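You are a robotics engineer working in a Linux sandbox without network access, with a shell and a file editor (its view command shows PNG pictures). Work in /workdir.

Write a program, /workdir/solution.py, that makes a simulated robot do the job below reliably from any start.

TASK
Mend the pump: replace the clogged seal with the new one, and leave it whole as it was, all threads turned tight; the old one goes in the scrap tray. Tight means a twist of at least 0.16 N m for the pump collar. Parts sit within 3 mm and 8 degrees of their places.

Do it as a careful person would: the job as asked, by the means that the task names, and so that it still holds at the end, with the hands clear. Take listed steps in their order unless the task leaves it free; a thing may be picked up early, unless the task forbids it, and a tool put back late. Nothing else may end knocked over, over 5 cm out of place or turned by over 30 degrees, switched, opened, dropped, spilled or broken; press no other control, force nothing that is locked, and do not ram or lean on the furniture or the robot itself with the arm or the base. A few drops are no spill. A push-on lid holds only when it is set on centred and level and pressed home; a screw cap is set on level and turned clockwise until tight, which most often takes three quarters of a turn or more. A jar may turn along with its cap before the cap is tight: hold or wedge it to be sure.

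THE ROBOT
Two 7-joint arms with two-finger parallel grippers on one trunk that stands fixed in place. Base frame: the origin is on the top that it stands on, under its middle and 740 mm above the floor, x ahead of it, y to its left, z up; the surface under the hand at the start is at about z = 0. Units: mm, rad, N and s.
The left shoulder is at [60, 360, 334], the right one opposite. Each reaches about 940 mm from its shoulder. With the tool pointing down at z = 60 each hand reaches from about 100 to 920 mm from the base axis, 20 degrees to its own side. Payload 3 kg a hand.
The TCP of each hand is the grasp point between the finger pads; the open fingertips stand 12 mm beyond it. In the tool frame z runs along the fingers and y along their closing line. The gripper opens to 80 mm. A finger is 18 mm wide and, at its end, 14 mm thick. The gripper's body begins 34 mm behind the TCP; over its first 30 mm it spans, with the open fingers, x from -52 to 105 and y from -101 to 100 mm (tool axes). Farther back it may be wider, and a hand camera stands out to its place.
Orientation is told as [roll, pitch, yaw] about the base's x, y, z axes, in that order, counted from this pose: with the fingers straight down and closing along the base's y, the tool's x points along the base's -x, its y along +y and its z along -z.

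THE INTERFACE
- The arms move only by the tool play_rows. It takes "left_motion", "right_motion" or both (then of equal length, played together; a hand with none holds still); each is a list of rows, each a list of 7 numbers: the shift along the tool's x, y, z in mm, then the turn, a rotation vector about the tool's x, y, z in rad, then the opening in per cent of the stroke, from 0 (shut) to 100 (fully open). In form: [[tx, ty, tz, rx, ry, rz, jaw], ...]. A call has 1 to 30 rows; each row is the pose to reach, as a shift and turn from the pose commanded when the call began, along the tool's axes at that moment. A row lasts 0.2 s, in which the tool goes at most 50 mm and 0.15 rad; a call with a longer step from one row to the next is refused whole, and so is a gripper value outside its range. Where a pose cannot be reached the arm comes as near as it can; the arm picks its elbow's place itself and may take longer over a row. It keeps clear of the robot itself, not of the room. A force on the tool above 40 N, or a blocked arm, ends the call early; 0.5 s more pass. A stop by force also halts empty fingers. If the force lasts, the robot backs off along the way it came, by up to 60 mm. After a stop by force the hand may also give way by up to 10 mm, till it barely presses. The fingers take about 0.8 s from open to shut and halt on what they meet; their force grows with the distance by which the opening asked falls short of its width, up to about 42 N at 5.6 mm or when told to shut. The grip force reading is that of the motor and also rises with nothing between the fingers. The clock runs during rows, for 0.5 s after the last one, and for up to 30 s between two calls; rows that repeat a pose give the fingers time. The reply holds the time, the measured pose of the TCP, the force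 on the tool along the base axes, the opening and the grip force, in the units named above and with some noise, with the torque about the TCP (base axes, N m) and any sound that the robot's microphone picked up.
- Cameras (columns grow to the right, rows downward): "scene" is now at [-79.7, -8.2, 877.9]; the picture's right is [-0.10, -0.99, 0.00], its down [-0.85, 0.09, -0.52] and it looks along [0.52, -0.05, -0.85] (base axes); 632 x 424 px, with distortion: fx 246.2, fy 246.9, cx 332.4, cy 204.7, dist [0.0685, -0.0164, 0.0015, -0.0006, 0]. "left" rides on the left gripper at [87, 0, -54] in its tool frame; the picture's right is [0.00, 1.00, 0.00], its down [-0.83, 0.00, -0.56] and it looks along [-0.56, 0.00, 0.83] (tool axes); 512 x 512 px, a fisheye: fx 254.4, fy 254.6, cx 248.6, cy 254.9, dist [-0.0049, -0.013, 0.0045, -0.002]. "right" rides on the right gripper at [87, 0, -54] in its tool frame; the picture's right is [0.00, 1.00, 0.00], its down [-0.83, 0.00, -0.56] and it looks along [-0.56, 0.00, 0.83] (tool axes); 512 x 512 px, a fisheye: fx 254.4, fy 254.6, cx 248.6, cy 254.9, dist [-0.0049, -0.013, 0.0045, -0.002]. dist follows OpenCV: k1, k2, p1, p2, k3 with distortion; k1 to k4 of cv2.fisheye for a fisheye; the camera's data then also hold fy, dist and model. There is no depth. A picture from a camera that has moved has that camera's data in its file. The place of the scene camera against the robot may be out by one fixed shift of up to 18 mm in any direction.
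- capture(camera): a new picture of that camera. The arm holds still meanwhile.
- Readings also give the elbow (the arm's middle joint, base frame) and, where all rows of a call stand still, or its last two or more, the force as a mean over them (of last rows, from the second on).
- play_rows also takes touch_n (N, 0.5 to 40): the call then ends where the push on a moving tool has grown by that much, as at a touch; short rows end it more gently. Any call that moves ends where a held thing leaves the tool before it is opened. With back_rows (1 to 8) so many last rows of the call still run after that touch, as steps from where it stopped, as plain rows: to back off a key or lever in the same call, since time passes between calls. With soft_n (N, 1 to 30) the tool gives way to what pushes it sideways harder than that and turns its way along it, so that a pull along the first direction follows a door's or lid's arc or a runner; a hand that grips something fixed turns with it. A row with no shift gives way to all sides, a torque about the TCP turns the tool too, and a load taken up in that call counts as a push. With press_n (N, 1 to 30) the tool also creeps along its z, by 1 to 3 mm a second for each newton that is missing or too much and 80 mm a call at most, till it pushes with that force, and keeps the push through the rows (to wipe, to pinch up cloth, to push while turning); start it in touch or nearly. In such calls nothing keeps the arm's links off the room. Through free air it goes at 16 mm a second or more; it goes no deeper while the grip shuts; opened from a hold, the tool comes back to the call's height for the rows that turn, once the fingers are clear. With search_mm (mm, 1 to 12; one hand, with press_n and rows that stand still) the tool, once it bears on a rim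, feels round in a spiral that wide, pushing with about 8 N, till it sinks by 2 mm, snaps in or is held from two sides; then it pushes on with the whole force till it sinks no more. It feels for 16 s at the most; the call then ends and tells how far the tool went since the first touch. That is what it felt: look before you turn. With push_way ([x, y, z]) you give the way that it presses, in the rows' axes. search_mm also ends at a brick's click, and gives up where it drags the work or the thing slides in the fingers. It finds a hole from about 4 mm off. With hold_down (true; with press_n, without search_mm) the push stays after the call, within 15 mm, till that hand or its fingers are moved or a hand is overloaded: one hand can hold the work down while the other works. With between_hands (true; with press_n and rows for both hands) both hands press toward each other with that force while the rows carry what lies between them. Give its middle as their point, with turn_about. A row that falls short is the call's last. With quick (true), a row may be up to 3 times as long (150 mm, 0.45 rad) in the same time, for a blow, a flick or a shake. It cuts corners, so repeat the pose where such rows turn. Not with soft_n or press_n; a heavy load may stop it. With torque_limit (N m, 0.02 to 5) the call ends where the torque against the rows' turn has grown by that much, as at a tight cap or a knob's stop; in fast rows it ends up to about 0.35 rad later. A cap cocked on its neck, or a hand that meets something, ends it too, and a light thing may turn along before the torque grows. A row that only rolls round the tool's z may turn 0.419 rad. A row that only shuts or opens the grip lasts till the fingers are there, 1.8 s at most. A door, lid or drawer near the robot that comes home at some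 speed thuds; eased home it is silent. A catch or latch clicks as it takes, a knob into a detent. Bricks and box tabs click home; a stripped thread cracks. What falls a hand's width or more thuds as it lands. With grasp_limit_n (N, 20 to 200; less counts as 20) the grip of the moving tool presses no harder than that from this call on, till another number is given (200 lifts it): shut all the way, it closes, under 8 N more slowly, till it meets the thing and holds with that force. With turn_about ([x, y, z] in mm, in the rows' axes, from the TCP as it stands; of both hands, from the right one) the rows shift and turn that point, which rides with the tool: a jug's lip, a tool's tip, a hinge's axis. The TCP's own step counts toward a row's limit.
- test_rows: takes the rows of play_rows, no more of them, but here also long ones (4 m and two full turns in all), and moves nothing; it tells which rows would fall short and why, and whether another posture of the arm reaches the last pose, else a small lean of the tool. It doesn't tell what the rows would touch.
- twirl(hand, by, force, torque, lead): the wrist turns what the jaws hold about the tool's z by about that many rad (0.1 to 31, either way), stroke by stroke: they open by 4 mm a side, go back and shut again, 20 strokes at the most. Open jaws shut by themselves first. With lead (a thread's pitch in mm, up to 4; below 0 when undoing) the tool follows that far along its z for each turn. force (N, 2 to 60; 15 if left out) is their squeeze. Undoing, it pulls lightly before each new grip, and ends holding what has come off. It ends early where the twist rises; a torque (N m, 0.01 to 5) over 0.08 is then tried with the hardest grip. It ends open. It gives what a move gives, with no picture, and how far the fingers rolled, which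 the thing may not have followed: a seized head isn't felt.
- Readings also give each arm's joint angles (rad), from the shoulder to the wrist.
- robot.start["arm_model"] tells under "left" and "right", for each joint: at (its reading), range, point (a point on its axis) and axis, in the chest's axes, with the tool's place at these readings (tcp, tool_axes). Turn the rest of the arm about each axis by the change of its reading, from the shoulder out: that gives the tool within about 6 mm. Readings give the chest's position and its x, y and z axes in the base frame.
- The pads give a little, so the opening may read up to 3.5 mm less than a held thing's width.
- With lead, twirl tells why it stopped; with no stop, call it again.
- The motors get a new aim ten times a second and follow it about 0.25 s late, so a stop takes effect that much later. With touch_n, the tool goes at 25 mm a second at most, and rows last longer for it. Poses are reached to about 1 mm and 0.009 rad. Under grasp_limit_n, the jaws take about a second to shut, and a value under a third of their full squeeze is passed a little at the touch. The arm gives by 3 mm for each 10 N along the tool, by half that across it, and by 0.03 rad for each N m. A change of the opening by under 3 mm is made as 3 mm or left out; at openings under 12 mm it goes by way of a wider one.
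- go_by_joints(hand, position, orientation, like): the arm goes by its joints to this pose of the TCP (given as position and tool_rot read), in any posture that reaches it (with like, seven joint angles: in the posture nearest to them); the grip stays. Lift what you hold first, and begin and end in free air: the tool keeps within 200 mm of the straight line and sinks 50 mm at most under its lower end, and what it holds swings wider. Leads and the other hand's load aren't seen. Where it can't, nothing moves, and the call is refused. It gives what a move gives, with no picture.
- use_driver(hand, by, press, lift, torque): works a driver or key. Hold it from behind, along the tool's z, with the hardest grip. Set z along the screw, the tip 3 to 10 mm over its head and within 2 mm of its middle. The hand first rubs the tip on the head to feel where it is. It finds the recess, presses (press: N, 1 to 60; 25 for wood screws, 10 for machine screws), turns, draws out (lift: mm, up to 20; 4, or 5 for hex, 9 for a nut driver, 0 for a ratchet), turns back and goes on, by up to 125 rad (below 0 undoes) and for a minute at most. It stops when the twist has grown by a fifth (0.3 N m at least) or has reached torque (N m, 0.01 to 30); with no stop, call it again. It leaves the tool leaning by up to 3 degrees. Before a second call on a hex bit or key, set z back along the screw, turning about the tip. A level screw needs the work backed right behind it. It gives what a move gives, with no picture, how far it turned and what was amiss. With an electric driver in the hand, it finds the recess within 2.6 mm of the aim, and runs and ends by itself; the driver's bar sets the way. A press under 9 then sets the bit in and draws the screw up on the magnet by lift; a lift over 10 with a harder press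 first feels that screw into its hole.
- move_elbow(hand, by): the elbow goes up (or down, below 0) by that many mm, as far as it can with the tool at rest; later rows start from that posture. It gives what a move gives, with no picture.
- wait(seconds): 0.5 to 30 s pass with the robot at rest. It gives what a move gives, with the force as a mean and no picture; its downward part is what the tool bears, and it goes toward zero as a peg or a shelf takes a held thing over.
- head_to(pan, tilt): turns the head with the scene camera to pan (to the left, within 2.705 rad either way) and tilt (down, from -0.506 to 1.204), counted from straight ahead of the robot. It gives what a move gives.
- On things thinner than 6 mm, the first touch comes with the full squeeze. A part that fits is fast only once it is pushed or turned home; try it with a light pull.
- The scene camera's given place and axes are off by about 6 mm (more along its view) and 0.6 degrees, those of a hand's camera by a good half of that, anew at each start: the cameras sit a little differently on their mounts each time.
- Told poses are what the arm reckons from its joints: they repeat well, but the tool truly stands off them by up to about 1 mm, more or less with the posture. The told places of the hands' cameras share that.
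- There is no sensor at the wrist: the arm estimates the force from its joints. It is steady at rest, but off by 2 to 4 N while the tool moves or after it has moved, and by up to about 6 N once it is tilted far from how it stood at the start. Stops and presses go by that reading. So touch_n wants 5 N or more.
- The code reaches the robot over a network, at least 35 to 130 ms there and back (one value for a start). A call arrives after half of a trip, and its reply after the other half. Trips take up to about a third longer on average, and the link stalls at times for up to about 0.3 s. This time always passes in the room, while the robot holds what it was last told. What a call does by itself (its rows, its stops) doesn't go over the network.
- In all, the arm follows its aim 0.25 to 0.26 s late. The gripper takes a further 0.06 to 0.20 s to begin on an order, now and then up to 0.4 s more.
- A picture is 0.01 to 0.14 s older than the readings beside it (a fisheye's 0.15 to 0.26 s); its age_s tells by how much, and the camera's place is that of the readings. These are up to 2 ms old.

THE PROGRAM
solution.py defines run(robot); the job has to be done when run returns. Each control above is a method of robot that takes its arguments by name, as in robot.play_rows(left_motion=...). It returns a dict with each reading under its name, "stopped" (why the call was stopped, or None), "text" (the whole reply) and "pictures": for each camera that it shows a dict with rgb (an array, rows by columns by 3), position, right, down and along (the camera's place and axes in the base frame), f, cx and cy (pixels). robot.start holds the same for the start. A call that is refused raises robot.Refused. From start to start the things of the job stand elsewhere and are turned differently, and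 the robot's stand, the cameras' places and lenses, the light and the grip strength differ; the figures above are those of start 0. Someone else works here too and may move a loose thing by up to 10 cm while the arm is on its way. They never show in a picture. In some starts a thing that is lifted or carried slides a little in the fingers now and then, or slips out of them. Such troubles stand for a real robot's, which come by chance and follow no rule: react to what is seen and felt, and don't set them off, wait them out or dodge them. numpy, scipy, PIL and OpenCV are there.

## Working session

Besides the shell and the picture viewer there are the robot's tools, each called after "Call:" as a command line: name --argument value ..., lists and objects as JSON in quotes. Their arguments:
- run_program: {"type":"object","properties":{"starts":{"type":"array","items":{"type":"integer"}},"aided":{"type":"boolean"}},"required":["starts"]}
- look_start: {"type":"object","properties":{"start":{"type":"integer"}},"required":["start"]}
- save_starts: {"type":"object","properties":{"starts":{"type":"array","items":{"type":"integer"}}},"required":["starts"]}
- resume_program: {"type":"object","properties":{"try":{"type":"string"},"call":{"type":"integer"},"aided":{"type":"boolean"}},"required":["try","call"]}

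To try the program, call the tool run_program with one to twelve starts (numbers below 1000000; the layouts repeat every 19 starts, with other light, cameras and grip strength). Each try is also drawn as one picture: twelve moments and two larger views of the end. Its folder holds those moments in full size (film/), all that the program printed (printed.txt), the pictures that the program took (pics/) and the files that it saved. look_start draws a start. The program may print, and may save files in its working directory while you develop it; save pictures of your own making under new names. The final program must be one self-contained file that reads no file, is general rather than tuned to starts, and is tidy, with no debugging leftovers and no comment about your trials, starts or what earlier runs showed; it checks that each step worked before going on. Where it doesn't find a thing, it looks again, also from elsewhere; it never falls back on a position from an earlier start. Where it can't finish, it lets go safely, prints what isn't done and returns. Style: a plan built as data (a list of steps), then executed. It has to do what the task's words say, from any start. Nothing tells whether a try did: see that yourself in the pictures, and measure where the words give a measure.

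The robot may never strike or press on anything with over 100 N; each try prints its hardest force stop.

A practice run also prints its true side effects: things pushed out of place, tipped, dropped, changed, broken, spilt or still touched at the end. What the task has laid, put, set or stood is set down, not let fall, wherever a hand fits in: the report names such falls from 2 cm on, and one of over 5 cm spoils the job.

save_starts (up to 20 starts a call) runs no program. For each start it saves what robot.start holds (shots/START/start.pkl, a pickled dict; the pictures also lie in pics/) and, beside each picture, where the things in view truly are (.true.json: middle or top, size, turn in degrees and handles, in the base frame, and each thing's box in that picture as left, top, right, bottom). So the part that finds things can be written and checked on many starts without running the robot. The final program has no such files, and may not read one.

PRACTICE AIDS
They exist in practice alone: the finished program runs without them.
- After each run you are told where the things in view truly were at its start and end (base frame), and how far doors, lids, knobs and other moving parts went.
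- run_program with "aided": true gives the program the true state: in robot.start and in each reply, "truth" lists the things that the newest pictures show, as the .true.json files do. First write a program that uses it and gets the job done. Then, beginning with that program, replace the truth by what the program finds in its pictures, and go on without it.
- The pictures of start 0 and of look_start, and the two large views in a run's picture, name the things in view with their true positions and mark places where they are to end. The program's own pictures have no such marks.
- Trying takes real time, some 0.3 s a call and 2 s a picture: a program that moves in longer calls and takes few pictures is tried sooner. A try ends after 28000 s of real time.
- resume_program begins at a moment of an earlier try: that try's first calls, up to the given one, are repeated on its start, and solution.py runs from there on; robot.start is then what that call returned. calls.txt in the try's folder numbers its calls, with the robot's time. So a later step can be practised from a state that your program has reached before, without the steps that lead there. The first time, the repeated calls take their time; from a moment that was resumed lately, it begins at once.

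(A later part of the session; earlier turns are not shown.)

```bash
cd /workdir && cat src/g_job.py
```

```text
# ------------------------------------------------------------------ the job

PROBES = ((0, 0), (2.5, 0), (-2.5, 0), (0, 2.5), (0, -2.5))    # tried in turn where a part misses the plunger
BEATS = combinations((0, 150, 300, 450), about(0, 450, 150), [0]).T    # places from which the whole table is seen
TWIST = 0.45             # N m; well over what counts as tight, as the reading is rough


class Job:
    """The skills that the plan is made of. Each can be begun again after trouble."""

    def __init__(self, robot):
        self.room = Room({"unseen": Thing((LEAFLET_HEIGHT + 15) * UP), "panel": Thing(np.array([490.0, 0, 0]))})
        self.planner = Planner(robot.start, self.room)
        self.body = Body(robot, self.planner)
        self.eyes = Eyes(self.body, self.room)
        self.things, self.hold = self.room.things, None
        self.lost = {"jug"}    # the things whose places are a guess

    # looking round

    def survey(self):
        body = self.body
        for hand in HANDS:
            body.rise_to(hand, 400, pace=35)
        body.rest(*sorted(HANDS, key=lambda hand: -abs(body.pose(hand)[0][1])))
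        for hand in HANDS:
            self.eyes.calibrate(hand)
        self.eyes.survey()
        del self.things["unseen"]
        jug = self.things["jug"]
        self.things["plunger"] = Thing(jug.place, None)    # its yaw will be the way that the spout pointed
        for name in ("old seal", "collar", "spring", "head"):
            self.things[name] = Thing(jug.place + PARTS[name].seat * UP, jug.yaw + math.pi)

    def find_pump(self):
        """Look at the pump from close by, and put right what the scene camera made of all places."""
        self.search("jug")
        self.eyes.correct(self.things["jug"].place - self.eyes.afar["jug"].place)
        self.things["panel"] = Thing(self.things["jug"].place + [PANEL_BEHIND, 0, 0])

    def glance(self):
        moved = self.eyes.glance()
        if moved:
            raise Trouble(f"the {moved[0]} has been moved")

    def see(self, hand, name):
        """Look at a thing with a hand's camera and enter where it is; tell whether it shows."""
        view = self.eyes.close_view(hand, self.hold)
        if name == "jug" or self.things[name].site == "pump":
            return self.see_pump(view)
        found = self.eyes.tray(view) if name == "tray" else self.eyes.part(view, name)
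        if found:
            self.things[name] = found
            self.lost.discard(name)
        return bool(found)

    def see_pump(self, view):
        axis = self.eyes.pump(view, 30 if "jug" in self.lost else 5)
        if axis is None:
            return False
        self.lost.discard("jug")
        for name, thing in self.things.items():
            if name in ("jug", "plunger") or thing.site == "pump":
                thing.place = axis + thing.place[2] * UP
                if name == "head":
                    thing.yaw = sight(view, name, thing, 0)[0].yaw
        return True

    def look_at(self, name, side):
        """Look from one of four sides at the place where a thing is thought to be; tell whether it shows."""
        body = self.body
        place = self.things[name].place * [1, 1, 0] + PLUNGER_TOP * UP * (name == "jug")
        stations = self.planner.lookouts(place, {hand: body.balls(hand) for hand in HANDS})
        if not stations:
            return False
        station = stations[side % len(stations)]
        body.rest(other(station.hand))
        body.approach(station)
        return self.see(station.hand, name)

    def search(self, name):
        """Look for a thing from all sides; a part may have rolled away, so it is then sought all over the table."""
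        for side in range(4):
            self.eyes.glance()
            if self.look_at(name, side):
                return
        last = self.things[name]
        for place in sorted(BEATS if name in PARTS else (), key=partial(math.dist, last.place)):
            self.things[name] = Thing(self.room.floor(place))
            if self.look_at(name, self.planner.random.integers(2)):
                return
        self.things[name] = last
        raise Trouble(f"the {name} is nowhere to be seen")

    def confirm(self, hand, name):
        """See a thing from where the hand is; only the pump, which is bolted down, may be hidden."""
        if not self.see(hand, name) and self.things[name].site != "pump":
            self.lost.add(name)
            raise Trouble(f"the {name} is not where it was")

    # holding

    def come_over(self, station, name):
        """Bring the open fingers round a part, by sight; the station moves with what is seen."""
        body, hand = self.body, station.hand
        body.rest(other(hand))
        self.glance()
        body.jaws(hand, PARTS[name].opening)
        body.approach(station)
        self.close_in(station, name)

    def close_in(self, station, name):
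        body, hand = self.body, station.hand
        for _ in range(3):
            before = replace(self.things[name])
            self.confirm(hand, name)
            thing = self.things[name]
            shift, turn = thing.place - before.place, abs(wrap(thing.yaw - before.yaw)) * bool(PARTS[name].spout or thing.lying)
            if np.linalg.norm(shift) > 15 or turn > (25 if thing.lying else 15) * DEG or thing.lying != before.lying:
                raise Trouble(f"the {name} has been moved")
            station.point = station.point + shift
            body.approach(station)
            if np.linalg.norm(shift) < 4:
                break
        if body.lower(hand, station.point[2]) > station.point[2] + 2.5:
            raise Trouble(f"the fingers met something over the {name}")

    def close_on(self, hand, name):
        part, body = PARTS[name], self.body
        body.jaws(hand, 0, grasp_limit_n=part.squeeze)
        width = body.width(hand)
        if not -4 < width - 2 * part.radius < 3:
            body.jaws(hand, part.opening)
            if width < 12:
                self.eyes.mirages.append(self.things[name].place)
                self.things[name] = Thing(self.room.floor(self.things[name].place))
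                self.lost.add(name)
            raise Trouble(f"the fingers closed to {width:.0f} mm on the {name}")

    def take_up(self, hand, name):
        """From here on the part counts as being in the hand."""
        self.hold = Hold.of(name, self.things.pop(name), hand, *self.body.pose(hand))
        self.body.load[hand] = self.hold.balls()
        self.eyes.afar.pop(name, None)
        self.lost.discard(name)

    def held_thing(self):
        return self.hold.thing(*self.body.pose(self.hold.hand))

    def let_go(self):
        """Open the fingers; from here on the part counts as resting on what is under it."""
        hold, part, thing, axis = self.hold, PARTS[self.hold.name], self.held_thing(), self.things["jug"].place
        on_plunger = math.dist(thing.place[:2], axis[:2]) < 8
        thing.place = axis + (part.seat + part.proud) * UP if on_plunger else self.room.floor(thing.place)
        self.things[hold.name] = thing
        self.hold, self.body.load[hold.hand] = None, np.empty((0, 4))
        self.body.jaws(hold.hand, part.opening - 4)

    def slipped(self):
        return self.body.width(self.hold.hand) < 2 * PARTS[self.hold.name].radius - 5

    def check_hold(self):
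        hold = self.hold
        if hold and self.slipped():
            self.lost.add(hold.name)
            self.let_go()
            raise Trouble(f"the {hold.name} slipped out of the fingers")

    def lift_out(self):
        """Lift the held part clear of the plunger or the table."""
        thing = self.held_thing()
        rise = max(CLEAR - thing.place[2], 10) if thing.site == "pump" else HOVER - 5
        self.body.slide(self.hold.hand, rise * UP, pace=6)
        self.check_hold()

    # taking and putting

    def bring(self, name, goal):
        """Bring a part to the table, the tray or the pump, if need be with a new grasp on the way."""
        for _ in range(4):
            if self.hold is None:
                if name in self.lost and self.things[name].site != "pump":
                    self.search(name)
                if name not in self.lost and self.things[name].site == goal:
                    return
                self.pick(name, goal)
            self.put(goal)
        raise Trouble(f"the {name} does not get to the {goal}")

    def pick(self, name, goal):
        """Take a part in a grasp from which it can go to its goal, or else to a better place on the table."""
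        postures = {hand: self.body.joints(hand) for hand in HANDS}
        grasp = self.planner.transfer(name, goal, postures) or self.planner.transfer(name, "table", postures)
        if grasp is None:
            raise Trouble(f"no hand gets at the {name}")
        self.come_over(grasp, name)
        self.close_on(grasp.hand, name)
        self.take_up(grasp.hand, name)
        self.lift_out()

    def carry(self, goal):
        """Take the held part over its goal, or else over a place on the table; return the station, and which it is."""
        hold, body = self.hold, self.body
        self.check_hold()
        if goal in self.lost:
            self.search(goal)
        body.rest(other(hold.hand))
        self.eyes.glance()
        for goal in (goal, goal, "table"):
            station = self.planner.set_down(hold, goal, body.joints(hold.hand))
            if station:
                body.approach(station)
                self.check_hold()
                return station, goal
        raise Trouble(f"there is no place for the {hold.name}")

    def put(self, goal):
        body, hand, name = self.body, self.hold.hand, self.hold.name
        station, goal = self.carry(goal)
        if goal != "pump":
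            self.set_down(station, goal)
        elif not self.fit(station):
            self.put("table")
            return
        self.let_go()
        if goal == "pump" and name == "head":
            self.things[name].place[2] = PARTS[name].seat
        body.rise_to(hand, max(station.point[2] + HOVER, (CLEAR + 12) * (goal == "pump")))
        if goal != "tray":
            self.confirm(hand, name)

    def set_down(self, station, goal):
        """Lower the held part until the table or the tray bears it."""
        if goal == "tray":
            before = self.things["tray"].place
            self.confirm(station.hand, "tray")
            shift = self.things["tray"].place - before
            if np.linalg.norm(shift) > 15:
                raise Trouble("the tray has been moved")
            station.point = station.point + shift
            self.body.approach(station)
        reached = self.body.lower(station.hand, station.point[2], overrun=6)
        self.check_hold()
        if reached > station.point[2] + PARTS[self.hold.name].overlap + 2:
            raise Trouble(f"something is in the way of the {self.hold.name}")

    def fit(self, station):
        """Thread the held part over the plunger, down to where it rests; tell whether it got there."""
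        body, hand, part = self.body, station.hand, PARTS[self.hold.name]
        start, rests = PLUNGER_TOP + 12, part.seat + part.proud
        body.slide(hand, (start - self.held_thing().place[2]) * UP)
        self.see(hand, "jug")
        point = self.things["jug"].place - station.axes @ self.hold.place
        for probe in PROBES:
            body.approach(station, point + about_z(heading(station.axes)) @ [*probe, start])
            reached = body.lower(hand, point[2] + rests, overrun=3) - point[2]
            self.check_hold()
            if reached < rests + part.overlap and (not part.spout or self.press_home(hand)):
                return True
            body.rise_to(hand, point[2] + start, pace=6)
        self.lift_out()
        return False

    def press_home(self, hand):
        """Press the head down; tell whether it snapped on."""
        body = self.body
        body.heard = ""
        for _ in range(12):
            body.slide(hand, -2 * UP, pace=1, stay=2)
            if "snap" in body.heard or body.lift_force(hand) > 33:
                break
        body.slide(hand, 0.3 * max(body.lift_force(hand) - 3, 0) * UP, pace=2, stay=1)
        return "snap" in body.heard

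    # the head and the collar

    def pull_head(self):
        """One hand pulls the head off the plunger, while the other holds the jug down."""
        if self.hold or "head" in self.lost:
            return
        body, pair = self.body, self.planner.pulls()
        if pair is None:
            raise Trouble("the hands find no room to pull the head off")
        puller, holder = pair
        hand, helper, jug = puller.hand, holder.hand, self.things["jug"].place
        body.rest(helper, hand)
        self.glance()
        body.jaws(helper, 0)
        body.approach(holder)
        body.jaws(hand, PARTS["head"].opening)
        body.approach(puller)
        self.close_in(puller, "head")
        self.close_on(hand, "head")
        if self.things["plunger"].yaw is None:
            self.things["plunger"].yaw = self.things["head"].yaw
        self.take_up(hand, "head")
        off = False
        try:
            body.slide(hand, PLUNGER_PLAY * UP, pace=3, touch_n=7)
            shoulder = holder.point + self.things["jug"].place - jug
            body.slide(helper, shoulder + 14 * UP - body.pose(helper)[0], pace=8, touch_n=8)
            body.lower(helper, shoulder[2] - 3, overrun=12)
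            off = any(self.tug(hand, helper, push) for push in (22, 30) if not self.slipped())
            if off:
                body.slide(hand, 8 * UP, pace=3, touch_n=7)
            body.slide(helper, 20 * UP, pace=6)
            body.slide(helper, 20 * UP - 40 * holder.axes[:, 2])
        finally:
            if not off:
                if not self.slipped():
                    body.lower(hand, puller.point[2])
                self.let_go()
                self.things["head"].place[2] = PARTS["head"].seat
        if not off:
            raise Trouble("the head does not come off")

    def tug(self, hand, helper, push):
        """Pull upward, no harder than the jug is held down; tell whether the head popped off."""
        body = self.body
        body.play(helper, np.zeros((8, 3)), press_n=push, hold_down=True, push_way=(-body.pose(helper)[1][2]).tolist())
        body.heard = ""
        for _ in range(10):
            body.slide(hand, 2.5 * UP, pace=1.25, stay=2)
            if "pop" in body.heard or body.lift_force(hand) < -push - 5 or self.slipped():
                break
        return "pop" in body.heard

    def over_collar(self):
        """Bring the fingers round the collar, where a hand can turn it far; return that station."""
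        stations = [station for station in map(self.planner.strokes, HANDS) if station and station.sweep > 0.6]
        if not stations:
            raise Trouble("no hand can turn the collar")
        station = min(stations, key=lambda station: station.cost)
        station.point = self.things["collar"].place + PARTS["collar"].grip * UP
        self.come_over(station, "collar")
        return station

    def unscrew(self):
        """Turn the collar anticlockwise, stroke by stroke, until it follows a light pull."""
        if self.hold:
            return
        body, part, station = self.body, PARTS["collar"], self.over_collar()
        hand, collar, top = station.hand, self.things["collar"], part.seat + part.proud
        for _ in range(math.ceil(5 * math.tau / station.sweep)):
            self.close_on(hand, "collar")
            angle, _ = body.spin(hand, station.sweep, min(station.sweep * LEAD, top + 1 - collar.place[2]))
            collar.place[2] = min(collar.place[2] + angle * LEAD, top + 1)
            if collar.place[2] > top - 1:
                height = body.pose(hand)[0][2]
                if body.slide(hand, 7 * UP, pace=1, stay=2, touch_n=6) and body.lift_force(hand) > -5:
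                    collar.place[2] = body.pose(hand)[0][2] - part.grip
                    self.take_up(hand, "collar")
                    self.lift_out()
                    return
                body.slide(hand, (height - body.pose(hand)[0][2]) * UP, pace=2)
            body.jaws(hand, part.opening - 6)
            body.spin(hand, -angle, pace=0.4)
        raise Trouble("the collar does not come off")

    def tighten(self):
        """Turn the collar clockwise until it has stood the twist three times running, at the foot of its thread."""
        self.bring("collar", "pump")
        body, part, station = self.body, PARTS["collar"], self.over_collar()
        hand, collar, angle, stalls = station.hand, self.things["collar"], -station.sweep, 0
        body.slide(hand, -UP)
        for stroke in range(6 + math.ceil(4 * math.tau / station.sweep)):
            body.spin(hand, -angle, pace=0.4)
            self.close_on(hand, "collar")
            if stroke == 0:
                body.slide(hand, -1.5 * UP)
            sweep, pace = (0.5, 0.02) if stalls else (station.sweep, 0.14)
            sink = np.clip(body.pose(hand)[0][2] - part.seat - part.grip + 1, 0, sweep * LEAD)
            angle, free = body.spin(hand, -sweep, -sink, pace, torque_limit=TWIST)
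            collar.place[2] = max(collar.place[2] + angle * LEAD, part.seat)
            body.jaws(hand, part.opening - 6)
            stalls = 0 if free else stalls + 1
            if stalls == 3:
                break
        body.rise_to(hand, CLEAR + 16)
        if stalls < 3:
            raise Trouble("the collar does not get tight")
        if collar.place[2] > part.seat + 2:
            self.unscrew()
            self.put("table")
            raise Trouble("the collar jammed on its thread")
        collar.place[2] = part.seat

    # the end

    def check_spout(self):
        """The head may have turned in the fingers; if so, pull it off and press it on anew."""
        def askew():
            return abs(wrap(self.things["head"].yaw - self.things["plunger"].yaw)) > 4.5 * DEG

        self.bring("head", "pump")
        if askew():
            self.search("jug")
        if askew():
            self.pull_head()
            raise Trouble("the spout did not point as before")

    def clear_hands(self):
        self.eyes.glance()
        self.body.rest(*HANDS)

    def back_off(self):
        """After trouble, open the fingers that carry nothing and go back up into free air."""
        with suppress(Trouble):
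            self.check_hold()
        for hand in HANDS:
            with suppress(Trouble):
                carrying = self.hold and self.hold.hand == hand
                if not carrying and self.body.opening[hand] < self.body.width(hand) - 5:
                    self.body.jaws(hand, min(self.body.width(hand) + 12, 80))
                self.body.rise_to(hand, self.body.perch[hand], pace=6)

    def give_up(self):
        """Set down what is held, on the table or else on what is under it, and take the hands clear."""
        if self.hold:
            with suppress(Trouble):
                self.put("table")
        if self.hold:
            with suppress(Trouble):
                self.body.lower(self.hold.hand, PARTS[self.hold.name].grip)
            self.let_go()
        self.back_off()
        with suppress(Trouble):
            self.clear_hands()


PLAN = [
    ("look over the table", Job.survey),
    ("find the pump", Job.find_pump),
    ("pull the head off", Job.pull_head),
    ("set the head aside", Job.bring, "head", "table"),
    ("set the spring aside", Job.bring, "spring", "table"),
    ("unscrew the collar", Job.unscrew),
    ("set the collar aside", Job.bring, "collar", "table"),
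    ("put the clogged seal in the scrap tray", Job.bring, "old seal", "tray"),
    ("fit the new seal", Job.bring, "new seal", "pump"),
    ("set the collar on", Job.bring, "collar", "pump"),
    ("turn the collar tight", Job.tighten),
    ("put the spring back", Job.bring, "spring", "pump"),
    ("press the head on", Job.bring, "head", "pump"),
    ("check the spout", Job.check_spout),
    ("take the hands clear", Job.clear_hands),
]
ATTEMPTS = 6


def carry_out(job, title, skill, *arguments):
    """Do one step of the plan, beginning it anew after trouble; tell whether it got done."""
    for _ in range(ATTEMPTS):
        try:
            skill(job, *arguments)
            print(f"{title}: done")
            return True
        except (Trouble, job.body.robot.Refused) as trouble:
            print(f"{title}: {trouble}")
            job.back_off()
    return False


def run(robot):
    job = Job(robot)
    for index, step in enumerate(PLAN):
        if not carry_out(job, *step):
            job.give_up()
            print("Not done:", "; ".join(title for title, *_ in PLAN[index:]))
            return
    print("The pump is mended.")
```

```bash
cd /workdir && cat src/a_head.py src/b_arm.py src/c_room.py
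```

```text
"""Mend the pump: take it apart, scrap the clogged seal, fit the new one and rebuild it.

Lengths are in mm, angles in rad and forces in N; places are in the robot's base frame.
"""
import itertools
import math
from contextlib import suppress
from dataclasses import dataclass, field, replace
from functools import cached_property, partial

import cv2
import numpy as np
from scipy.spatial.transform import Rotation

HANDS = ("left", "right")
UP = np.array([0.0, 0.0, 1.0])
DEG = math.pi / 180


class Trouble(Exception):
    """A step did not work; the text says how."""


# ------------------------------------------------------------------ geometry

def unit(v):
    v = np.asarray(v, float)
    return v / np.linalg.norm(v, axis=-1, keepdims=True)


def wrap(angle):
    return (angle + math.pi) % math.tau - math.pi


def turned(vector):
    return Rotation.from_rotvec(vector).as_matrix()


def about_z(angle):
    return turned(np.multiply.outer(angle, UP))


def heading(axes):
    """The way that the first of the axes points, seen from above."""
    return math.atan2(axes[1, 0], axes[0, 0])


def facing(yaw, pitch=0.0, roll=0.0):
    """Tool axes with the camera toward yaw; pitch lowers the camera, roll slants the closing line."""
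    angles = np.stack(np.broadcast_arrays(pitch, roll, yaw), -1)
    return Rotation.from_euler("yxz", angles).as_matrix() * [1, -1, -1]


def combinations(*values):
    return np.array(list(itertools.product(*values)), float).T


def box_distance(points, middle, half, yaw=0.0, rounding=0.0):
    out = np.abs((points - middle) @ about_z(yaw)) - half + rounding
    return np.linalg.norm(np.maximum(out, 0), axis=-1) + np.minimum(out.max(-1), 0) - rounding


def rod_distance(points, start, end, radius):
    way = np.subtract(end, start)
    share = np.clip((points - start) @ way / (way @ way), 0, 1)
    return np.linalg.norm(points - start - share[..., None] * way, axis=-1) - radius


def column_distance(points, place, radius, top):
    side = np.hypot(points[..., 0] - place[0], points[..., 1] - place[1]) - radius
    above = points[..., 2] - top
    return np.hypot(np.maximum(side, 0), np.maximum(above, 0)) + np.minimum(np.maximum(side, above), 0)


def gaps(balls, others):
    """Least gap between each set of balls (x, y, z, radius) and each of the other sets."""
    flat = others.reshape(-1, 4).astype(np.float32)
    least = []
    for chunk in np.array_split(balls.astype(np.float32), 1 + len(balls) * len(others) // 400):
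        own = chunk.reshape(-1, 4)
        square = (own[:, :3] ** 2).sum(1)[:, None] + (flat[:, :3] ** 2).sum(1) - 2 * own[:, :3] @ flat[:, :3].T
        gap = np.sqrt(np.maximum(square, 0)) - own[:, 3:] - flat[:, 3]
        least.append(gap.reshape(len(chunk), balls.shape[1], len(others), others.shape[1]).min((1, 3)))
    return np.concatenate(least)


# ------------------------------------------------------------------ the arms

GRIPPER = np.array(
    [(x, y, z, 20) for x in (-11, 11) for y in np.linspace(-83, 83, 7) for z in (-53, -86)]
    + [(-37, y, z, 16) for y in (-6, 6) for z in (-57, -70)]
    + [(48, 0, -76, 12), (68, 0, -72, 13), (88, 0, -62, 20), (97, 0, -67, 20)]
    + [(0, y, -137, 33) for y in (-62, 62)], float)
FINGER = np.array([(0, 7, 3, 9), (0, 11, -10, 11), (0, 16, -24, 12)], float)
JOINT_SPARE = np.array([0.15, 0.15, 0.15, 0.07, 0.15, 0.12, 0.15])


def gripper_balls(opening):
    """The gripper as balls in the tool's axes; the fingers come last."""
    finger = FINGER + [0, opening / 2, 0, 0]
    return np.vstack([GRIPPER, finger, finger * [1, -1, 1, 1]])


def posed(balls, position, axes):
    """Balls given in the tool's axes, for each of the tool's poses."""
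    middles = balls[:, :3] @ axes.swapaxes(-1, -2) + position[:, None]
    return np.concatenate([middles, np.broadcast_to(balls[:, 3:], middles.shape[:2] + (1,))], -1)


class Arm:
    """Kinematics and outline of one arm; the methods take a batch of postures."""

    def __init__(self, model, chest):
        self.at, self.range = np.array(model["at"]), np.array(model["range"])
        self.point, self.axis = np.array(model["point"]) + chest, unit(model["axis"])
        self.tcp = np.array(model["tcp"]) + chest
        self.axes = Rotation.from_matrix(np.array(model["tool_axes"]).T).as_matrix()
        self.crosses = [np.cross(np.eye(3), axis) for axis in self.axis]
        self.shoulder, upper, elbow, wrist = self.point[1:5]
        self.side = np.sign(self.shoulder[1])
        upper = unit(upper - self.shoulder)
        fore = self.axis[4] * np.sign(self.axis[4] @ (wrist - elbow))
        inward, tool = -self.side * self.axis[5], self.axes[:, 2]
        rods = [
            (1, self.shoulder, -230 * UP, -60 * UP, 62, 4),
            (2, self.shoulder, -72 * self.axis[1], 72 * self.axis[1], 60, 3),
            (2, self.shoulder, 70 * upper, 230 * upper, 60, 4),
            (3, elbow, -62 * self.axis[3], 62 * self.axis[3], 58, 3),
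            (4, wrist, -330 * fore, -210 * fore, 58, 3),
            (5, wrist, 55 * inward - 170 * fore, 75 * inward - 110 * fore, 36, 2),
            (5, wrist, 85 * inward - 60 * fore, 85 * inward, 42, 2),
            (6, wrist, 45 * inward, 0 * inward, 52, 2),
            (6, self.tcp, -259 * tool, -259 * tool, 42, 1),
            (6, self.tcp, -217 * tool, -140 * tool, 48, 3)]
        self.link = np.array([rod[0] for rod in rods for _ in range(rod[-1])])
        self.middle = np.vstack([at + np.linspace(a, b, n) for _, at, a, b, _, n in rods])
        self.radius = np.array([radius for *_, radius, n in rods for _ in range(n)], float)

    def frames(self, q):
        axes, origins = np.empty((len(q), 8, 3, 3)), np.zeros((len(q), 8, 3))
        axes[:, 0] = np.eye(3)
        for i, cross in enumerate(self.crosses):
            angle = (q[:, i] - self.at[i])[:, None, None]
            axes[:, i + 1] = axes[:, i] @ (np.eye(3) + np.sin(angle) * cross + (1 - np.cos(angle)) * (cross @ cross))
            origins[:, i + 1] = origins[:, i] + (axes[:, i] - axes[:, i + 1]) @ self.point[i]
        return axes, origins

    def tool(self, q):
        axes, origins = self.frames(q)
        return axes[:, 7] @ self.tcp + origins[:, 7], axes[:, 7] @ self.axes

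    def balls(self, q, hand):
        """The outline of the arm, followed by the given balls that ride on its tool."""
        axes, origins = self.frames(q)
        middles = np.einsum("nkij,kj->nki", axes[:, self.link], self.middle) + origins[:, self.link]
        arm = np.concatenate([middles, np.broadcast_to(self.radius[:, None], middles.shape[:2] + (1,))], -1)
        return np.concatenate([arm, posed(hand, axes[:, 7] @ self.tcp + origins[:, 7], axes[:, 7] @ self.axes)], 1)

    def spare(self, q):
        """How far the joints stay from the limits that are kept to."""
        return (np.minimum(q - self.range[:, 0], self.range[:, 1] - q) - JOINT_SPARE).min(-1)

    def solve(self, position, axes, q, rounds=8, keep=None):
        """Move the postures q to the poses by the least joint motion; tell which got there.

        With keep, the joints stay that much inside the limits that are kept to.
        """
        q, error = np.array(q, float), np.full(len(q), np.inf)
        position, axes = np.broadcast_to(position, (len(q), 3)), np.broadcast_to(axes, (len(q), 3, 3))
        inside = JOINT_SPARE + (-np.inf if keep is None else keep)
        low, high = self.range[:, 0] + inside, self.range[:, 1] - inside
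        busy = np.arange(len(q))
        for _ in range(rounds):
            links, origins = self.frames(q[busy])
            tcp = links[:, 7] @ self.tcp + origins[:, 7]
            twist = Rotation.from_matrix(axes[busy] @ (links[:, 7] @ self.axes).swapaxes(1, 2)).as_rotvec()
            miss = np.hstack([(position[busy] - tcp) / 300, twist])
            error[busy] = np.abs(miss).max(1)
            ways = np.einsum("nkij,kj->nki", links[:, :7], self.axis)
            points = np.einsum("nkij,kj->nki", links[:, :7], self.point) + origins[:, :7]
            jacobian = np.concatenate([np.cross(ways, tcp[:, None] - points) / 300, ways], 2)
            for _ in range(1 if keep is None else 2):
                square = jacobian.swapaxes(1, 2) @ jacobian + 3e-4 * np.eye(6)
                step = (jacobian @ np.linalg.solve(square, miss[..., None]))[..., 0]
                jacobian[((q[busy] <= low) & (step < 0)) | ((q[busy] >= high) & (step > 0))] = 0
            step *= 0.45 / np.maximum(np.abs(step).max(1, keepdims=True), 0.45)
            q[busy] = np.clip(q[busy] + step, low, high)
            busy = busy[error[busy] > 1e-3]
            if not len(busy):
                break
        return q, error < 2e-3

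    def postures(self, position, axes, random):
        """One posture for each pose, sought from a random elbow and wrist."""
        n = len(axes)
        wrist = position - 207 * axes[:, :, 2] - self.shoulder
        heading = -self.side * np.arctan2(wrist[:, 1], wrist[:, 0])
        swing = random.normal(0, 0.6, n)
        roll = np.where(random.random(n) < 0.6, random.normal(0, 0.6, n), random.uniform(-2.6, 2.6, n))
        q = np.column_stack([heading + swing, random.normal(0, 0.3, n), -swing, np.full(n, 2.6),
                             roll, 0.9 - 0.25 * np.abs(roll), np.zeros(n)])
        left = self.tool(q)[1].swapaxes(1, 2) @ axes
        spin = np.arctan2(left[:, 1, 0] - left[:, 0, 1], left[:, 0, 0] + left[:, 1, 1])
        centre = self.range[6].mean()
        q[:, 6] = centre + wrap(spin * (self.axis[6] @ self.axes[:, 2]) - centre + random.normal(0, 0.3, n))
        return self.solve(position, axes, q, rounds=30, keep=0.06)

    def follow(self, q, shift, spin=0.0, steps=4):
        """The postures along a straight shift and a turn about the vertical, and where they are sound."""
        position, axes = self.tool(q)
        path, sound = [q], [np.ones(len(q), bool)]
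        for share in np.linspace(0, 1, steps + 1)[1:]:
            q, there = self.solve(position + share * shift, about_z(share * spin) @ axes, q)
            sound.append(sound[-1] & there & (self.spare(q) > 0) & (np.abs(q - path[-1]).max(1) < 0.8))
            path.append(q)
        return np.stack(path, 1), np.stack(sound, 1)


# ------------------------------------------------------------------ the things

@dataclass(frozen=True)
class Part:
    """A round part of the pump; its heights count from its underside."""
    rings: tuple         # (radius, from, to) of each cylinder that it is made of, and of circles on its top
    grip: float          # height of the TCP in a grasp
    seat: float          # height of its underside over the table when it is in the pump
    squeeze: float
    proud: float = 0.0   # how much higher it rests there before it is pressed or turned home
    spout: float = 0.0   # how far a spout stands out from the axis

    @property
    def radius(self):
        return max(ring[0] for ring in self.rings)

    @property
    def height(self):
        return self.rings[-1][2]

    @property
    def opening(self):
        return 2 * self.radius + 16

    @property
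    def overlap(self):
        """How far it can slide down in the fingers before it leaves them."""
        return self.height - self.grip + 12

    def stance(self, thing):
        """Where the middle of its underside is, and its axes."""
        axes = about_z(thing.yaw) @ turned([0, thing.lying * math.pi / 2, 0])
        return thing.place + thing.lying * (self.radius * UP - self.height / 2 * axes[..., 2]), axes


SEAL = Part(((8.5, 0, 6), (13, 6, 16), (5.3, 16, 16)), grip=20.0, seat=101, squeeze=20)
PARTS = {
    "head": Part(((14.2, 0, 16), (17.2, 16, 19.5), (15.4, 22, 22)), grip=18.5, seat=143, squeeze=200,
                 proud=6.5, spout=52),
    "spring": Part(((9, 0, 22),), grip=16.0, seat=120, squeeze=20),
    "collar": Part(((22, 0, 40), (5.5, 40, 40)), grip=41.0, seat=80, squeeze=200, proud=9.0),
    "old seal": SEAL,
    "new seal": SEAL,
}
BARREL = ((17.5, 91, 92.5), (12, 92.5, 107), (9.5, 107, 107),    # flange, tube and bore
          (5, 100, 143), (2.8, 152, 152))                        # plunger and its tip
JUG_HALF = np.array([55, 55, 36.0])
TRAY_HALF, TRAY_FLOOR = np.array([55, 45, 12.5]), 4.0
LEAFLET_WIDTH, LEAFLET_DEPTH, LEAFLET_HEIGHT, LEAFLET_LEAN = 420.0, 193.0, 265.0, 30 * DEG
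PLUNGER_TOP, PLUNGER_PLAY = 152.0, 28.0
CLEAR = PLUNGER_TOP + 22  # from this height on, fingers and parts may travel over the pump
PANEL_BEHIND = 450.0     # the bench's back panel stands this far beyond the jug, which is bolted down
LEAD = 3.0 / math.tau    # how far the collar's thread rises for each rad


@dataclass
class Thing:
    place: np.ndarray    # the middle of what it rests on
    yaw: float = 0.0
    lying: bool = False  # fallen on its side, with its top toward the yaw

    @property
    def site(self):
        """What a part stands on."""
        return "pump" if self.place[2] > 50 else "tray" if self.place[2] > 2 else "table"


@dataclass
class Room:
    """What stands where, and how much room that leaves."""
    things: dict = field(default_factory=dict)

    def without(self, name):
        return Room({key: thing for key, thing in self.things.items() if key != name})

    def floor(self, place):
        """The place on the table, or in the tray, that lies under the given one."""
        place = place * [1, 1, 0]
        return place + TRAY_FLOOR * UP * (self.distances("tray", place + TRAY_HALF * UP) < -12)

    def distances(self, name, points):
        """Distance of the points from one thing, less the berth that it is given."""
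        place, yaw = self.things[name].place, self.things[name].yaw
        if name == "jug":
            body = box_distance(points, place + JUG_HALF * UP, JUG_HALF, yaw, 10)
            frame = box_distance(points, place, (64, 64, 18), yaw)
            tabs = box_distance(points, place, (14, 84, 6), yaw)
            return np.min([body, frame, tabs, column_distance(points, place, 30, 78)], 0) - 4
        if name == "plunger":
            return np.minimum(column_distance(points, place, 22, 120), column_distance(points, place, 5, PLUNGER_TOP))
        if name == "tray":
            return box_distance(points, place + TRAY_HALF * UP, TRAY_HALF, yaw) - 6
        if name == "leaflet":
            x, y, z = np.moveaxis((points - place) @ about_z(yaw), -1, 0)
            face = z * math.sin(LEAFLET_LEAN) - (x + LEAFLET_DEPTH / 2) * math.cos(LEAFLET_LEAN)
            out = np.stack([face, np.abs(y) - LEAFLET_WIDTH / 2, z - LEAFLET_HEIGHT, x - LEAFLET_DEPTH / 2], -1)
            out = np.concatenate([out[..., :1], np.linalg.norm(np.maximum(out[..., 1:], 0), axis=-1, keepdims=True)], -1)
            beyond = np.maximum(-LEAFLET_DEPTH / 2 - x, 0)
            return np.max([out[..., 0], np.hypot(out[..., 1], beyond)], 0) - 16
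        if name == "panel":
            return place[0] - points[..., 0] - 15
        if name == "unseen":
            return points[..., 2] - place[2]
        part = PARTS[name]
        top = place + part.height * UP
        distance = column_distance(points, place, part.radius, top[2])
        if part.spout:
            tip = top + about_z(yaw) @ [part.spout - 5, 0, -5]
            distance = np.minimum(distance, rod_distance(points, top - 5 * UP, tip, 7))
        return distance - 4

    @staticmethod
    def robot_distance(points):
        """Distance from the camera post and the feet of the arms."""
        side = np.abs(points * [0, 1, 0]) + points * [1, 0, 1]
        return np.min([box_distance(side, (0, 0, 92), (70, 28, 13)), box_distance(side, (0, 0, 40), (42, 37, 48)),
                       column_distance(side, (0, 0), 51, 40), rod_distance(side, (-8, 0, 100), (-160, 0, 820), 21),
                       rod_distance(side, (-160, 0, 850), (-110, 0, 860), 80),
                       box_distance(side, (20, 360, 0), (115, 95, 22), rounding=15),
                       column_distance(side, (60, 360), 96, 147),
                       box_distance(side, (20, 360, 0), (110, 78, 110), rounding=45)], 0) - 10

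    def slack(self, balls, touch=(), loose=0):
        """Room to spare between each set of balls and each thing; the last `loose` balls may meet those in touch."""
        points, radii = balls[..., :3], balls[..., 3]
        spare = {name: self.distances(name, points) for name in self.things}
        spare.update(table=points[..., 2] - 2, robot=self.robot_distance(points))
        for name in set(touch) & set(spare):
            spare[name][:, balls.shape[1] - loose:] = np.inf
        return np.column_stack([(distance - radii).min(1) for distance in spare.values()])
```

```bash
cd /workdir && cat src/d_plan.py
```

```text
# ------------------------------------------------------------------ planning of poses and ways

YAWS = np.arange(0, 360, 5) * DEG
SPOUT_YAWS = YAWS[np.abs(np.cos(YAWS)) > 0.75]    # those that keep the fingers off a spout at yaw 0
PITCHES = np.array([0, -15, 15, -30, -42, -51]) * DEG
REST = np.array([0.64, -0.87, -0.79, 2.43, -0.58, 1.43, 0.16])    # either arm, out of the way with its tool down
CEILING = 560.0          # the hands stay under this
HOVER = 45.0             # how far over a grasp or a set-down the hand stops to look
PUMP = ("plunger", "head", "spring", "collar", "old seal", "new seal")


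@dataclass
class Station:
    """A pose for one hand, with the postures from there out into free air."""
    hand: str
    point: np.ndarray
    axes: np.ndarray
    path: np.ndarray
    cost: float
    sweep: float = 0.0   # how far the hand can turn anticlockwise there


@dataclass
class Hold:
    """A part in a hand: where its underside is and how it is turned, in the tool's axes."""
    name: str
    hand: str
    place: np.ndarray
    axes: np.ndarray
    lying: bool          # whether it lay on its side when it was taken

    @classmethod
    def of(cls, name, thing, hand, point, axes):
        """The hold of fingers that close on a thing. They turn one that lies square; its top is the end at the wrist."""
        if thing.lying:
            thing = replace(thing, yaw=heading(axes) + math.pi * (axes[2, 0] > 0))
        place, own = PARTS[name].stance(thing)
        return cls(name, hand, axes.T @ (place - point) * [1, 0, 1], axes.T @ own, thing.lying)

    def thing(self, point, axes):
        """The part as it is at a pose of the tool."""
        part, place, own = PARTS[self.name], point + axes @ self.place, axes @ self.axes
        if own[2, 2] > 0.7:
            return Thing(place, heading(own))
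        return Thing(place + part.height / 2 * own[:, 2] - part.radius * UP, heading(own[:, 2:]), True)

    def balls(self):
        part = PARTS[self.name]
        balls = [(0, 0, part.height / 2, math.hypot(part.radius, part.height / 2))]
        if part.spout:
            balls += [(part.spout - back, 0, part.grip, 9) for back in (20, 6)]
        return posed(np.array(balls, float), self.place[None], self.axes[None])[0]


def other(hand):
    return HANDS[hand == "left"]


def motion(a, b):
    """The cost of going from one posture to another; rolling the forearm swings the hand about most."""
    change = a - b
    return np.abs(change) @ [1, 5, 1, 5, 10, 5, 1.5] + 3 * abs(change[0] + change[2])


class Planner:
    """Finds poses and ways that keep the arms off the things and off each other."""

    def __init__(self, start, room):
        self.room, self.random = room, np.random.default_rng(0)
        self.arms = {hand: Arm(start["arm_model"][hand], np.array(start["chest position"])) for hand in HANDS}
        self.refused = {hand: np.empty((0, 3, 3)) for hand in HANDS}

    def slack(self, hand, q, balls, touch=(), beside=REST):
        """Room to spare toward each thing in each posture, with the other arm at rest or in the posture beside."""
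        arm = self.arms[hand]
        outline = arm.balls(q, balls)
        neighbour = self.arms[other(hand)].balls(beside[None], gripper_balls(50))
        column, moving = outline[:1, :4], outline[:, np.sum(arm.link <= 2):]
        wrist = outline[:, np.sum(arm.link <= 4):]
        barrel = outline[:, 4:7]
        own = np.linalg.norm(wrist[:, :, None, :3] - barrel[:, None, :, :3], axis=-1) - wrist[:, :, None, 3] - barrel[:, None, :, 3]
        point, axes = arm.tool(q)
        shunned = np.abs(self.marks(hand, q)[:, None] - self.refused[hand]).max((2, 3)).min(1, initial=100)
        return np.column_stack([self.room.slack(moving, touch, len(balls) - len(GRIPPER)), gaps(outline, neighbour) - 12,
                                gaps(wrist, column) - 10, own.min((1, 2)) - 10, shunned - 25,
                                CEILING - point[:, 2], -100 * (axes[:, 2, 2] + 0.1)])

    def marks(self, hand, q):
        """Three points on the tool that tell its pose in each posture."""
        return posed(np.array([(0, 0, 0, 0), (0, 80, -60, 0), (80, 0, -60, 0)], float), *self.arms[hand].tool(q))[..., :3]

    def shun(self, hand, posture):
        """Keep away from a pose that the robot would not take."""
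        self.refused[hand] = np.vstack([self.refused[hand], self.marks(hand, posture[None])])

    def stations(self, hand, points, axes, costs, balls, touch, ways_out, tries=400):
        """The sound ones among the poses, cheapest first.

        Each of ways_out is a rise and a retreat along the tool, made one after the other.
        """
        arm, points = self.arms[hand], np.broadcast_to(points, (len(axes), 3))
        costs = np.broadcast_to(costs, len(axes))
        chosen = np.flatnonzero(self.room.slack(posed(balls, points, axes), touch, len(balls) - len(GRIPPER)).min(1) > 0)
        if not len(chosen):
            return []
        chosen = np.resize(self.random.permutation(chosen), tries)
        q, sound = arm.postures(points[chosen], axes[chosen], self.random)
        path = q[:, None]
        for rise, retreat in ways_out:
            chosen, path = chosen[sound], path[sound]
            if not len(chosen):
                return []
            more, sound = arm.follow(path[:, -1], rise * UP - retreat * axes[chosen, :, 2], steps=2)
            path, sound = np.concatenate([path, more[:, 1:]], 1), sound[:, -1]
        chosen, path = chosen[sound], path[sound]
        if not len(chosen):
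            return []
        distinct = np.unique(np.column_stack([chosen, np.round(path[:, 0, :5] / 0.4)]), axis=0, return_index=True)[1]
        chosen, path = chosen[distinct], path[distinct]
        slack = self.slack(hand, path.reshape(-1, 7), balls, touch).reshape(len(path), -1).min(1)
        cost = costs[chosen] + np.maximum(15 - slack, 0) + self.strain(hand, path)
        return [Station(hand, points[chosen[i]], axes[chosen[i]], path[i], cost[i]) for i in np.argsort(cost) if slack[i] > 0]

    def strain(self, hand, path):
        """The cost of postures near the joints' limits, with a low elbow or with a rolled forearm."""
        arm, q = self.arms[hand], path[:, 0]
        axes, origins = arm.frames(q)
        elbow = axes[:, 3] @ arm.point[3] + origins[:, 3]
        return (60 * np.maximum(0.12 - arm.spare(path).min(1), 0) + np.maximum(630 - elbow[:, 2], 0) / 15
                + np.maximum(-60 - elbow[:, 0], 0) / 8 + 2 * np.abs(q[:, 4]) + 1.5 * np.abs(q[:, 2]))

    def lookouts(self, place, balls):
        """Stations from which a hand's camera looks down on a place, each from another side; balls go by hand."""
        x, y, z, yaw, pitch = combinations((-70, 0, 70), (-70, 0, 70), (70, 120, 190), YAWS[::3], PITCHES[:4])
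        offsets, best = np.column_stack([x, y, z]), {}
        costs = np.linalg.norm(offsets - (70 if place[2] else 120) * UP, axis=1) / 3 + tilt_cost(pitch, 0) / 2
        chosen = costs + self.random.uniform(0, 60, len(costs)) < 60
        found = [station for hand in HANDS for station in self.stations(
            hand, place + offsets[chosen], facing(yaw, pitch)[chosen], costs[chosen], balls[hand], (), [], tries=800)]
        for station in sorted(found, key=lambda station: station.cost):
            best.setdefault(tuple(station.axes[:2, 0] > 0), station)
        return list(best.values())

    def grasps(self, hand, name, pitch, roll=0.0):
        """Stations at which the hand can take a part; one that lies is taken across, near the end toward the wrist."""
        part, thing = PARTS[name], self.room.things[name]
        yaws = thing.yaw + (YAWS[::36] if thing.lying else SPOUT_YAWS if part.spout else YAWS)
        along = thing.lying * np.sign(pitch) * (part.grip + 1.5 - part.height / 2)
        points = thing.place + about_z(yaws) @ [along, 0, grip_height(part, pitch, roll)]
        touch = PUMP if thing.site == "pump" else (name, "table", thing.site)
        rise = max(HOVER, CLEAR - thing.place[2]) if thing.site == "pump" else HOVER
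        return self.stations(hand, points, facing(yaws, pitch, roll), tilt_cost(pitch, roll),
                             gripper_balls(part.opening), touch, [(rise, 0)])

    def set_down(self, hold, goal, posture, limit=np.inf):
        """The cheapest station for putting a held part at its goal that can be reached from the posture, or None."""
        name, part, jug = hold.name, PARTS[hold.name], self.room.things["jug"]
        places, touch, rise, costs = jug.place[None] + part.seat * UP, PUMP + ("jug",), CLEAR - part.seat, np.zeros(1)
        if goal == "tray":
            places, touch, rise = self.room.things["tray"].place[None] + TRAY_FLOOR * UP, ("tray", "table"), HOVER
        elif goal == "table":
            (places, costs), touch, rise = self.free_places(name), ("table",), HOVER
        yaws = [self.room.things["plunger"].yaw] if goal == "pump" and part.spout else YAWS[::1 + (goal == "table")]
        if hold.lying and goal == "table":    # it lay badly, so try any other place and way
            costs, yaws = self.random.uniform(0, 300, len(places)), self.random.choice(YAWS, 3)
        index, yaws = combinations(range(len(places)), yaws)
        index = index.astype(int)
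        places, axes = part.stance(Thing(places[index], yaws, hold.lying and goal != "pump"))
        axes = axes @ hold.axes.T
        balls = np.vstack([gripper_balls(part.opening), hold.balls()])
        room, self.room = self.room, self.room.without(name)
        try:
            ends = self.stations(hold.hand, places - axes @ hold.place, axes, costs[index], balls, touch,
                                 [(max(rise, HOVER), 0)], tries=int(np.clip(12 * len(index), 150, 900)))
            ends = [replace(end, cost=end.cost + motion(end.path[-1], posture)) for end in ends]
            return self.reachable([end for end in ends if end.cost < limit], posture, balls)
        finally:
            self.room = room

    def reachable(self, stations, posture, balls, beside=REST, tries=3):
        """The cheapest of the stations to which there is a way from the posture, or None."""
        tried = []
        for station in sorted(stations, key=lambda station: station.cost):
            if len(tried) < tries and all(motion(station.path[-1], failed) > 8 for failed in tried):
                if self.route(station.hand, posture, station.path[-1], balls, beside):
                    return station
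                tried.append(station.path[-1])
        return None

    def free_places(self, name):
        """Places on the table with room for a part, and what each costs."""
        part, jug = PARTS[name], self.room.things["jug"]
        x, y = combinations(np.arange(90, 460, 15), np.arange(-390, 391, 15))
        places = np.column_stack([x, y, np.zeros(len(x))])
        room = self.room.without(name)
        spare = np.min([room.distances(thing, places + 10 * UP) for thing in room.things]
                       + [room.robot_distance(places + 10 * UP)], 0) - max(part.radius, part.spout - 15)
        costs = (np.linalg.norm(places - jug.place, axis=1) / 15 + np.maximum(60 - spare, 0) / 3
                 + np.maximum(110 - room.distances("leaflet", places), 0) / 15)
        best = [i for i in np.argsort(costs) if spare[i] > 28][:250]
        return places[best], costs[best]

    def transfer(self, name, goal, postures):
        """The best grasp from which a part can be brought to its goal, or None."""
        part, thing = PARTS[name], self.room.things[name]
        leans = [(pitch, 0.0) for pitch in PITCHES]
        if goal == "table":
            leans += [(pitch, roll * DEG) for roll in (10, -10, 16, -16) for pitch in PITCHES[:4]]
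        best, least, empty = None, np.inf, gripper_balls(part.opening)
        for pitch, roll in leans[:1] if name == "collar" and goal == "pump" else leans:
            if least < tilt_cost(pitch, roll) + 20:
                continue
            for hand in HANDS:
                grasps = self.grasps(hand, name, pitch, roll)
                for grasp in grasps:
                    grasp.cost += 0.3 * motion(grasp.path[-1], postures[hand])
                grasps.sort(key=lambda station: station.cost)
                for grasp in grasps[:4 if part.spout or thing.lying else 1]:
                    hold = Hold.of(name, thing, hand, grasp.point, grasp.axes)
                    end = self.set_down(hold, goal, grasp.path[-1], least - grasp.cost)
                    if end and self.route(hand, postures[hand], grasp.path[-1], empty):
                        best, least = grasp, grasp.cost + end.cost
        return best

    def strokes(self, hand):
        """The station on the collar from which the hand can turn it farthest, or None."""
        arm, part = self.arms[hand], PARTS["collar"]
        point = self.room.things["jug"].place + (part.seat + part.grip) * UP
        balls, rise, step = gripper_balls(part.opening), CLEAR - part.seat, 0.25
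        found = self.stations(hand, point, facing(YAWS), 0, balls, PUMP, [(rise, 0)], tries=250)
        if not found:
            return None
        sound = True
        for end in (0, -1):
            path, fine = arm.follow(np.array([station.path[end] for station in found]), np.zeros(3), 16 * step, 16)
            roomy = self.slack(hand, path.reshape(-1, 7), balls, PUMP).min(1).reshape(len(path), -1) > 0
            sound = sound & fine & roomy & (arm.spare(path) > 0.03)
        sweeps = (np.cumprod(sound, 1).sum(1) - 1) * step
        best = np.argmin([station.cost + 60 / max(sweep, 0.01) for station, sweep in zip(found, sweeps)])
        return replace(found[best], sweep=sweeps[best], cost=found[best].cost + 60 / max(sweeps[best], 0.01))

    def pulls(self):
        """Two stations, or None: one hand pulls the head off while the other holds the jug down."""
        things, part = self.room.things, PARTS["head"]
        head, jug, pairs = things["head"], things["jug"], []
        x, y, yaw, pitch, roll = combinations(*[(-38, -19, 0, 19, 38)] * 2, YAWS[::4], np.array([-58, -45, -30, 30, 45]) * DEG,
                                              np.array([-45, -25, 0, 25, 45]) * DEG)
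        press = facing(yaw, pitch, roll)
        tips = jug.place + np.column_stack([x, y, np.full(len(x), 83)]) @ about_z(jug.yaw).T - 3 * press[:, :, 2]
        lean = 15 * (1 + press[:, 2, 2])
        for hand in HANDS:
            yaws, pitches = combinations(SPOUT_YAWS, PITCHES)
            pullers = self.stations(hand, head.place + part.grip * UP, facing(head.yaw + yaws, pitches), tilt_cost(pitches, 0) / 2,
                                    gripper_balls(part.opening), PUMP, [(PLUNGER_PLAY, 0), (30, 0)], tries=1500)
            things["head"] = Thing(head.place + PLUNGER_PLAY * UP, head.yaw)
            holders = self.stations(other(hand), tips, press, lean, gripper_balls(0), ("jug",), [(14, 0), (20, 40)], tries=4000)
            things["head"] = head
            if not pullers or not holders:
                continue
            pullers, holders = pullers[::1 + len(pullers) // 90], holders[::1 + len(holders) // 300]
            upper, lower = (np.array([station.path for station in stations]) for stations in (pullers, holders))
            gap = np.min([gaps(self.arms[hand].balls(upper[:, i], gripper_balls(opening)),
                               self.arms[other(hand)].balls(lower[:, k], gripper_balls(0)))
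                          for i, k, opening in ((0, 4, part.opening), (4, 4, part.opening), (2, 0, 34), (2, 2, 34), (4, 0, 34))], 0)
            cost = np.add.outer([s.cost for s in pullers], [s.cost for s in holders]) + np.maximum(35 - gap, 0)
            pairs += [(cost[i, k], pullers[i], holders[k]) for i, k in np.argwhere(gap > 12)]
        tried = []
        for _, puller, holder in sorted(pairs, key=lambda pair: pair[0]):
            if len(tried) < 8 and all(motion(holder.path[-1], failed) > 8 for failed in tried):
                if (self.route(holder.hand, REST, holder.path[-1], gripper_balls(0))
                        and self.route(puller.hand, REST, puller.path[-1], gripper_balls(part.opening), holder.path[-1])):
                    return puller, holder
                tried.append(holder.path[-1])
        return None

    def route(self, hand, start, goal, balls, beside=REST, effort=120):
        """Postures that lead from start to goal through free air, as low as may be; None if there are none."""
        arm = self.arms[hand]
        floor = np.minimum(self.slack(hand, np.array([start, goal]), balls, beside=beside).min(0), 12) - 1

        def advance(a, b):
            """How far each line from a posture of a to one of b is free, as a share of it."""
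            steps, done = 1 + (np.abs(b - a).max(1) / 0.04).astype(int), np.zeros(len(a), int)
            busy = np.arange(len(a))
            while len(busy):
                ahead = max(60 // len(busy), 3)
                shares = np.minimum((done[busy, None] + np.arange(1, ahead + 1)) / steps[busy, None], 1)
                lines = a[busy, None] + shares[..., None] * (b - a)[busy, None]
                free = (self.slack(hand, lines.reshape(-1, 7), balls, beside=beside) > floor).all(1).reshape(shares.shape)
                done[busy] += np.cumprod(free, 1).sum(1)
                busy = busy[free.all(1) & (done[busy] < steps[busy])]
            return np.minimum(done / steps, 1)

        def clear(a, b):
            return advance(a[None], b[None])[0] == 1

        def rise(q):
            path, sound = arm.follow(q[None], 320 * UP, steps=8)
            path = path[0, sound[0]]
            return path[:1 + np.cumprod(advance(path[:-1], path[1:]) == 1).sum()] if len(path) > 1 else path

        if clear(start, goal):
            return [goal]
        outs, ins = rise(start), rise(goal)
        for i, k in sorted(itertools.product(range(0, len(outs)), range(0, len(ins))), key=sum)[1:30]:
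            if clear(outs[i], ins[k]):
                way = [*outs[:i + 1], *ins[k::-1]]
                break
        else:
            way = self.explore(arm, outs, ins, advance, effort)
        if way is None and effort and min(motion(start, REST), motion(goal, REST)) > 5:
            back = self.route(hand, start, REST, balls, beside)
            forth = back and self.route(hand, REST, goal, balls, beside)
            way = forth and [start, *back, *forth]
        if way is None:
            return None
        short = [way.pop(0)]
        while way:
            reach = next(n for n in range(len(way) - 1, -1, -1) if n == 0 or clear(short[-1], way[n]))
            short.append(way[reach])
            way = way[reach + 1:]
        return short[1:]

    def explore(self, arm, outs, ins, advance, effort):
        """Grow a tree of free postures from each of two chains until they meet; return the way through."""
        trees = [[chain, np.arange(len(chain)) - 1] for chain in (outs, ins)]
        low = np.maximum(np.minimum(outs[0], ins[0]) - 0.9, arm.range[:, 0] + JOINT_SPARE)
        high = np.minimum(np.maximum(outs[0], ins[0]) + 0.9, arm.range[:, 1] - JOINT_SPARE)

        def grow(tree, aims, stride):
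            nearest = np.linalg.norm(aims[:, None] - tree[0], axis=2).argmin(1)
            way = aims - tree[0][nearest]
            way *= stride / np.maximum(np.abs(way).max(1, keepdims=True), stride)
            share = advance(tree[0][nearest], tree[0][nearest] + way)
            fresh = tree[0][nearest] + share[:, None] * way
            tree[:] = np.vstack([tree[0], fresh]), np.r_[tree[1], nearest]
            return fresh

        def branch(tree, index):
            return [] if index < 0 else branch(tree, tree[1][index]) + [tree[0][index]]

        for turn in range(effort):
            own, far = trees[turn % 2], trees[1 - turn % 2]
            seeds = own[0][self.random.integers(len(own[0]), size=12)]
            points, axes = arm.tool(seeds)
            nearby = arm.solve(points + self.random.normal(30 * UP, 50, (12, 3)), turned(self.random.normal(0, 0.3, (12, 3))) @ axes,
                               seeds + self.random.normal(0, 0.15, (12, 7)), rounds=4, keep=0)[0]
            fresh = grow(own, np.vstack([nearby, self.random.uniform(low, high, (12, 7))]), 0.7)
            met = np.flatnonzero(np.abs(grow(far, fresh, 1.5) - fresh).max(1) < 1e-6)
            if len(met):
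                first, second = (branch(tree, len(tree[0]) - len(fresh) + met[0]) for tree in trees)
                return first + second[-2::-1]
        return None


def grip_height(part, pitch, roll):
    """Height of the TCP over a part's underside that keeps the leaning fingertips off the table."""
    tips = 12 * math.cos(pitch) * math.cos(roll) + 9 * abs(math.sin(pitch)) + (part.radius + 19) * abs(math.sin(roll))
    return max(part.grip, tips + 1.5)


def tilt_cost(pitch, roll):
    return (0.6 * np.abs(pitch) + 5 * np.abs(roll)) / DEG
```

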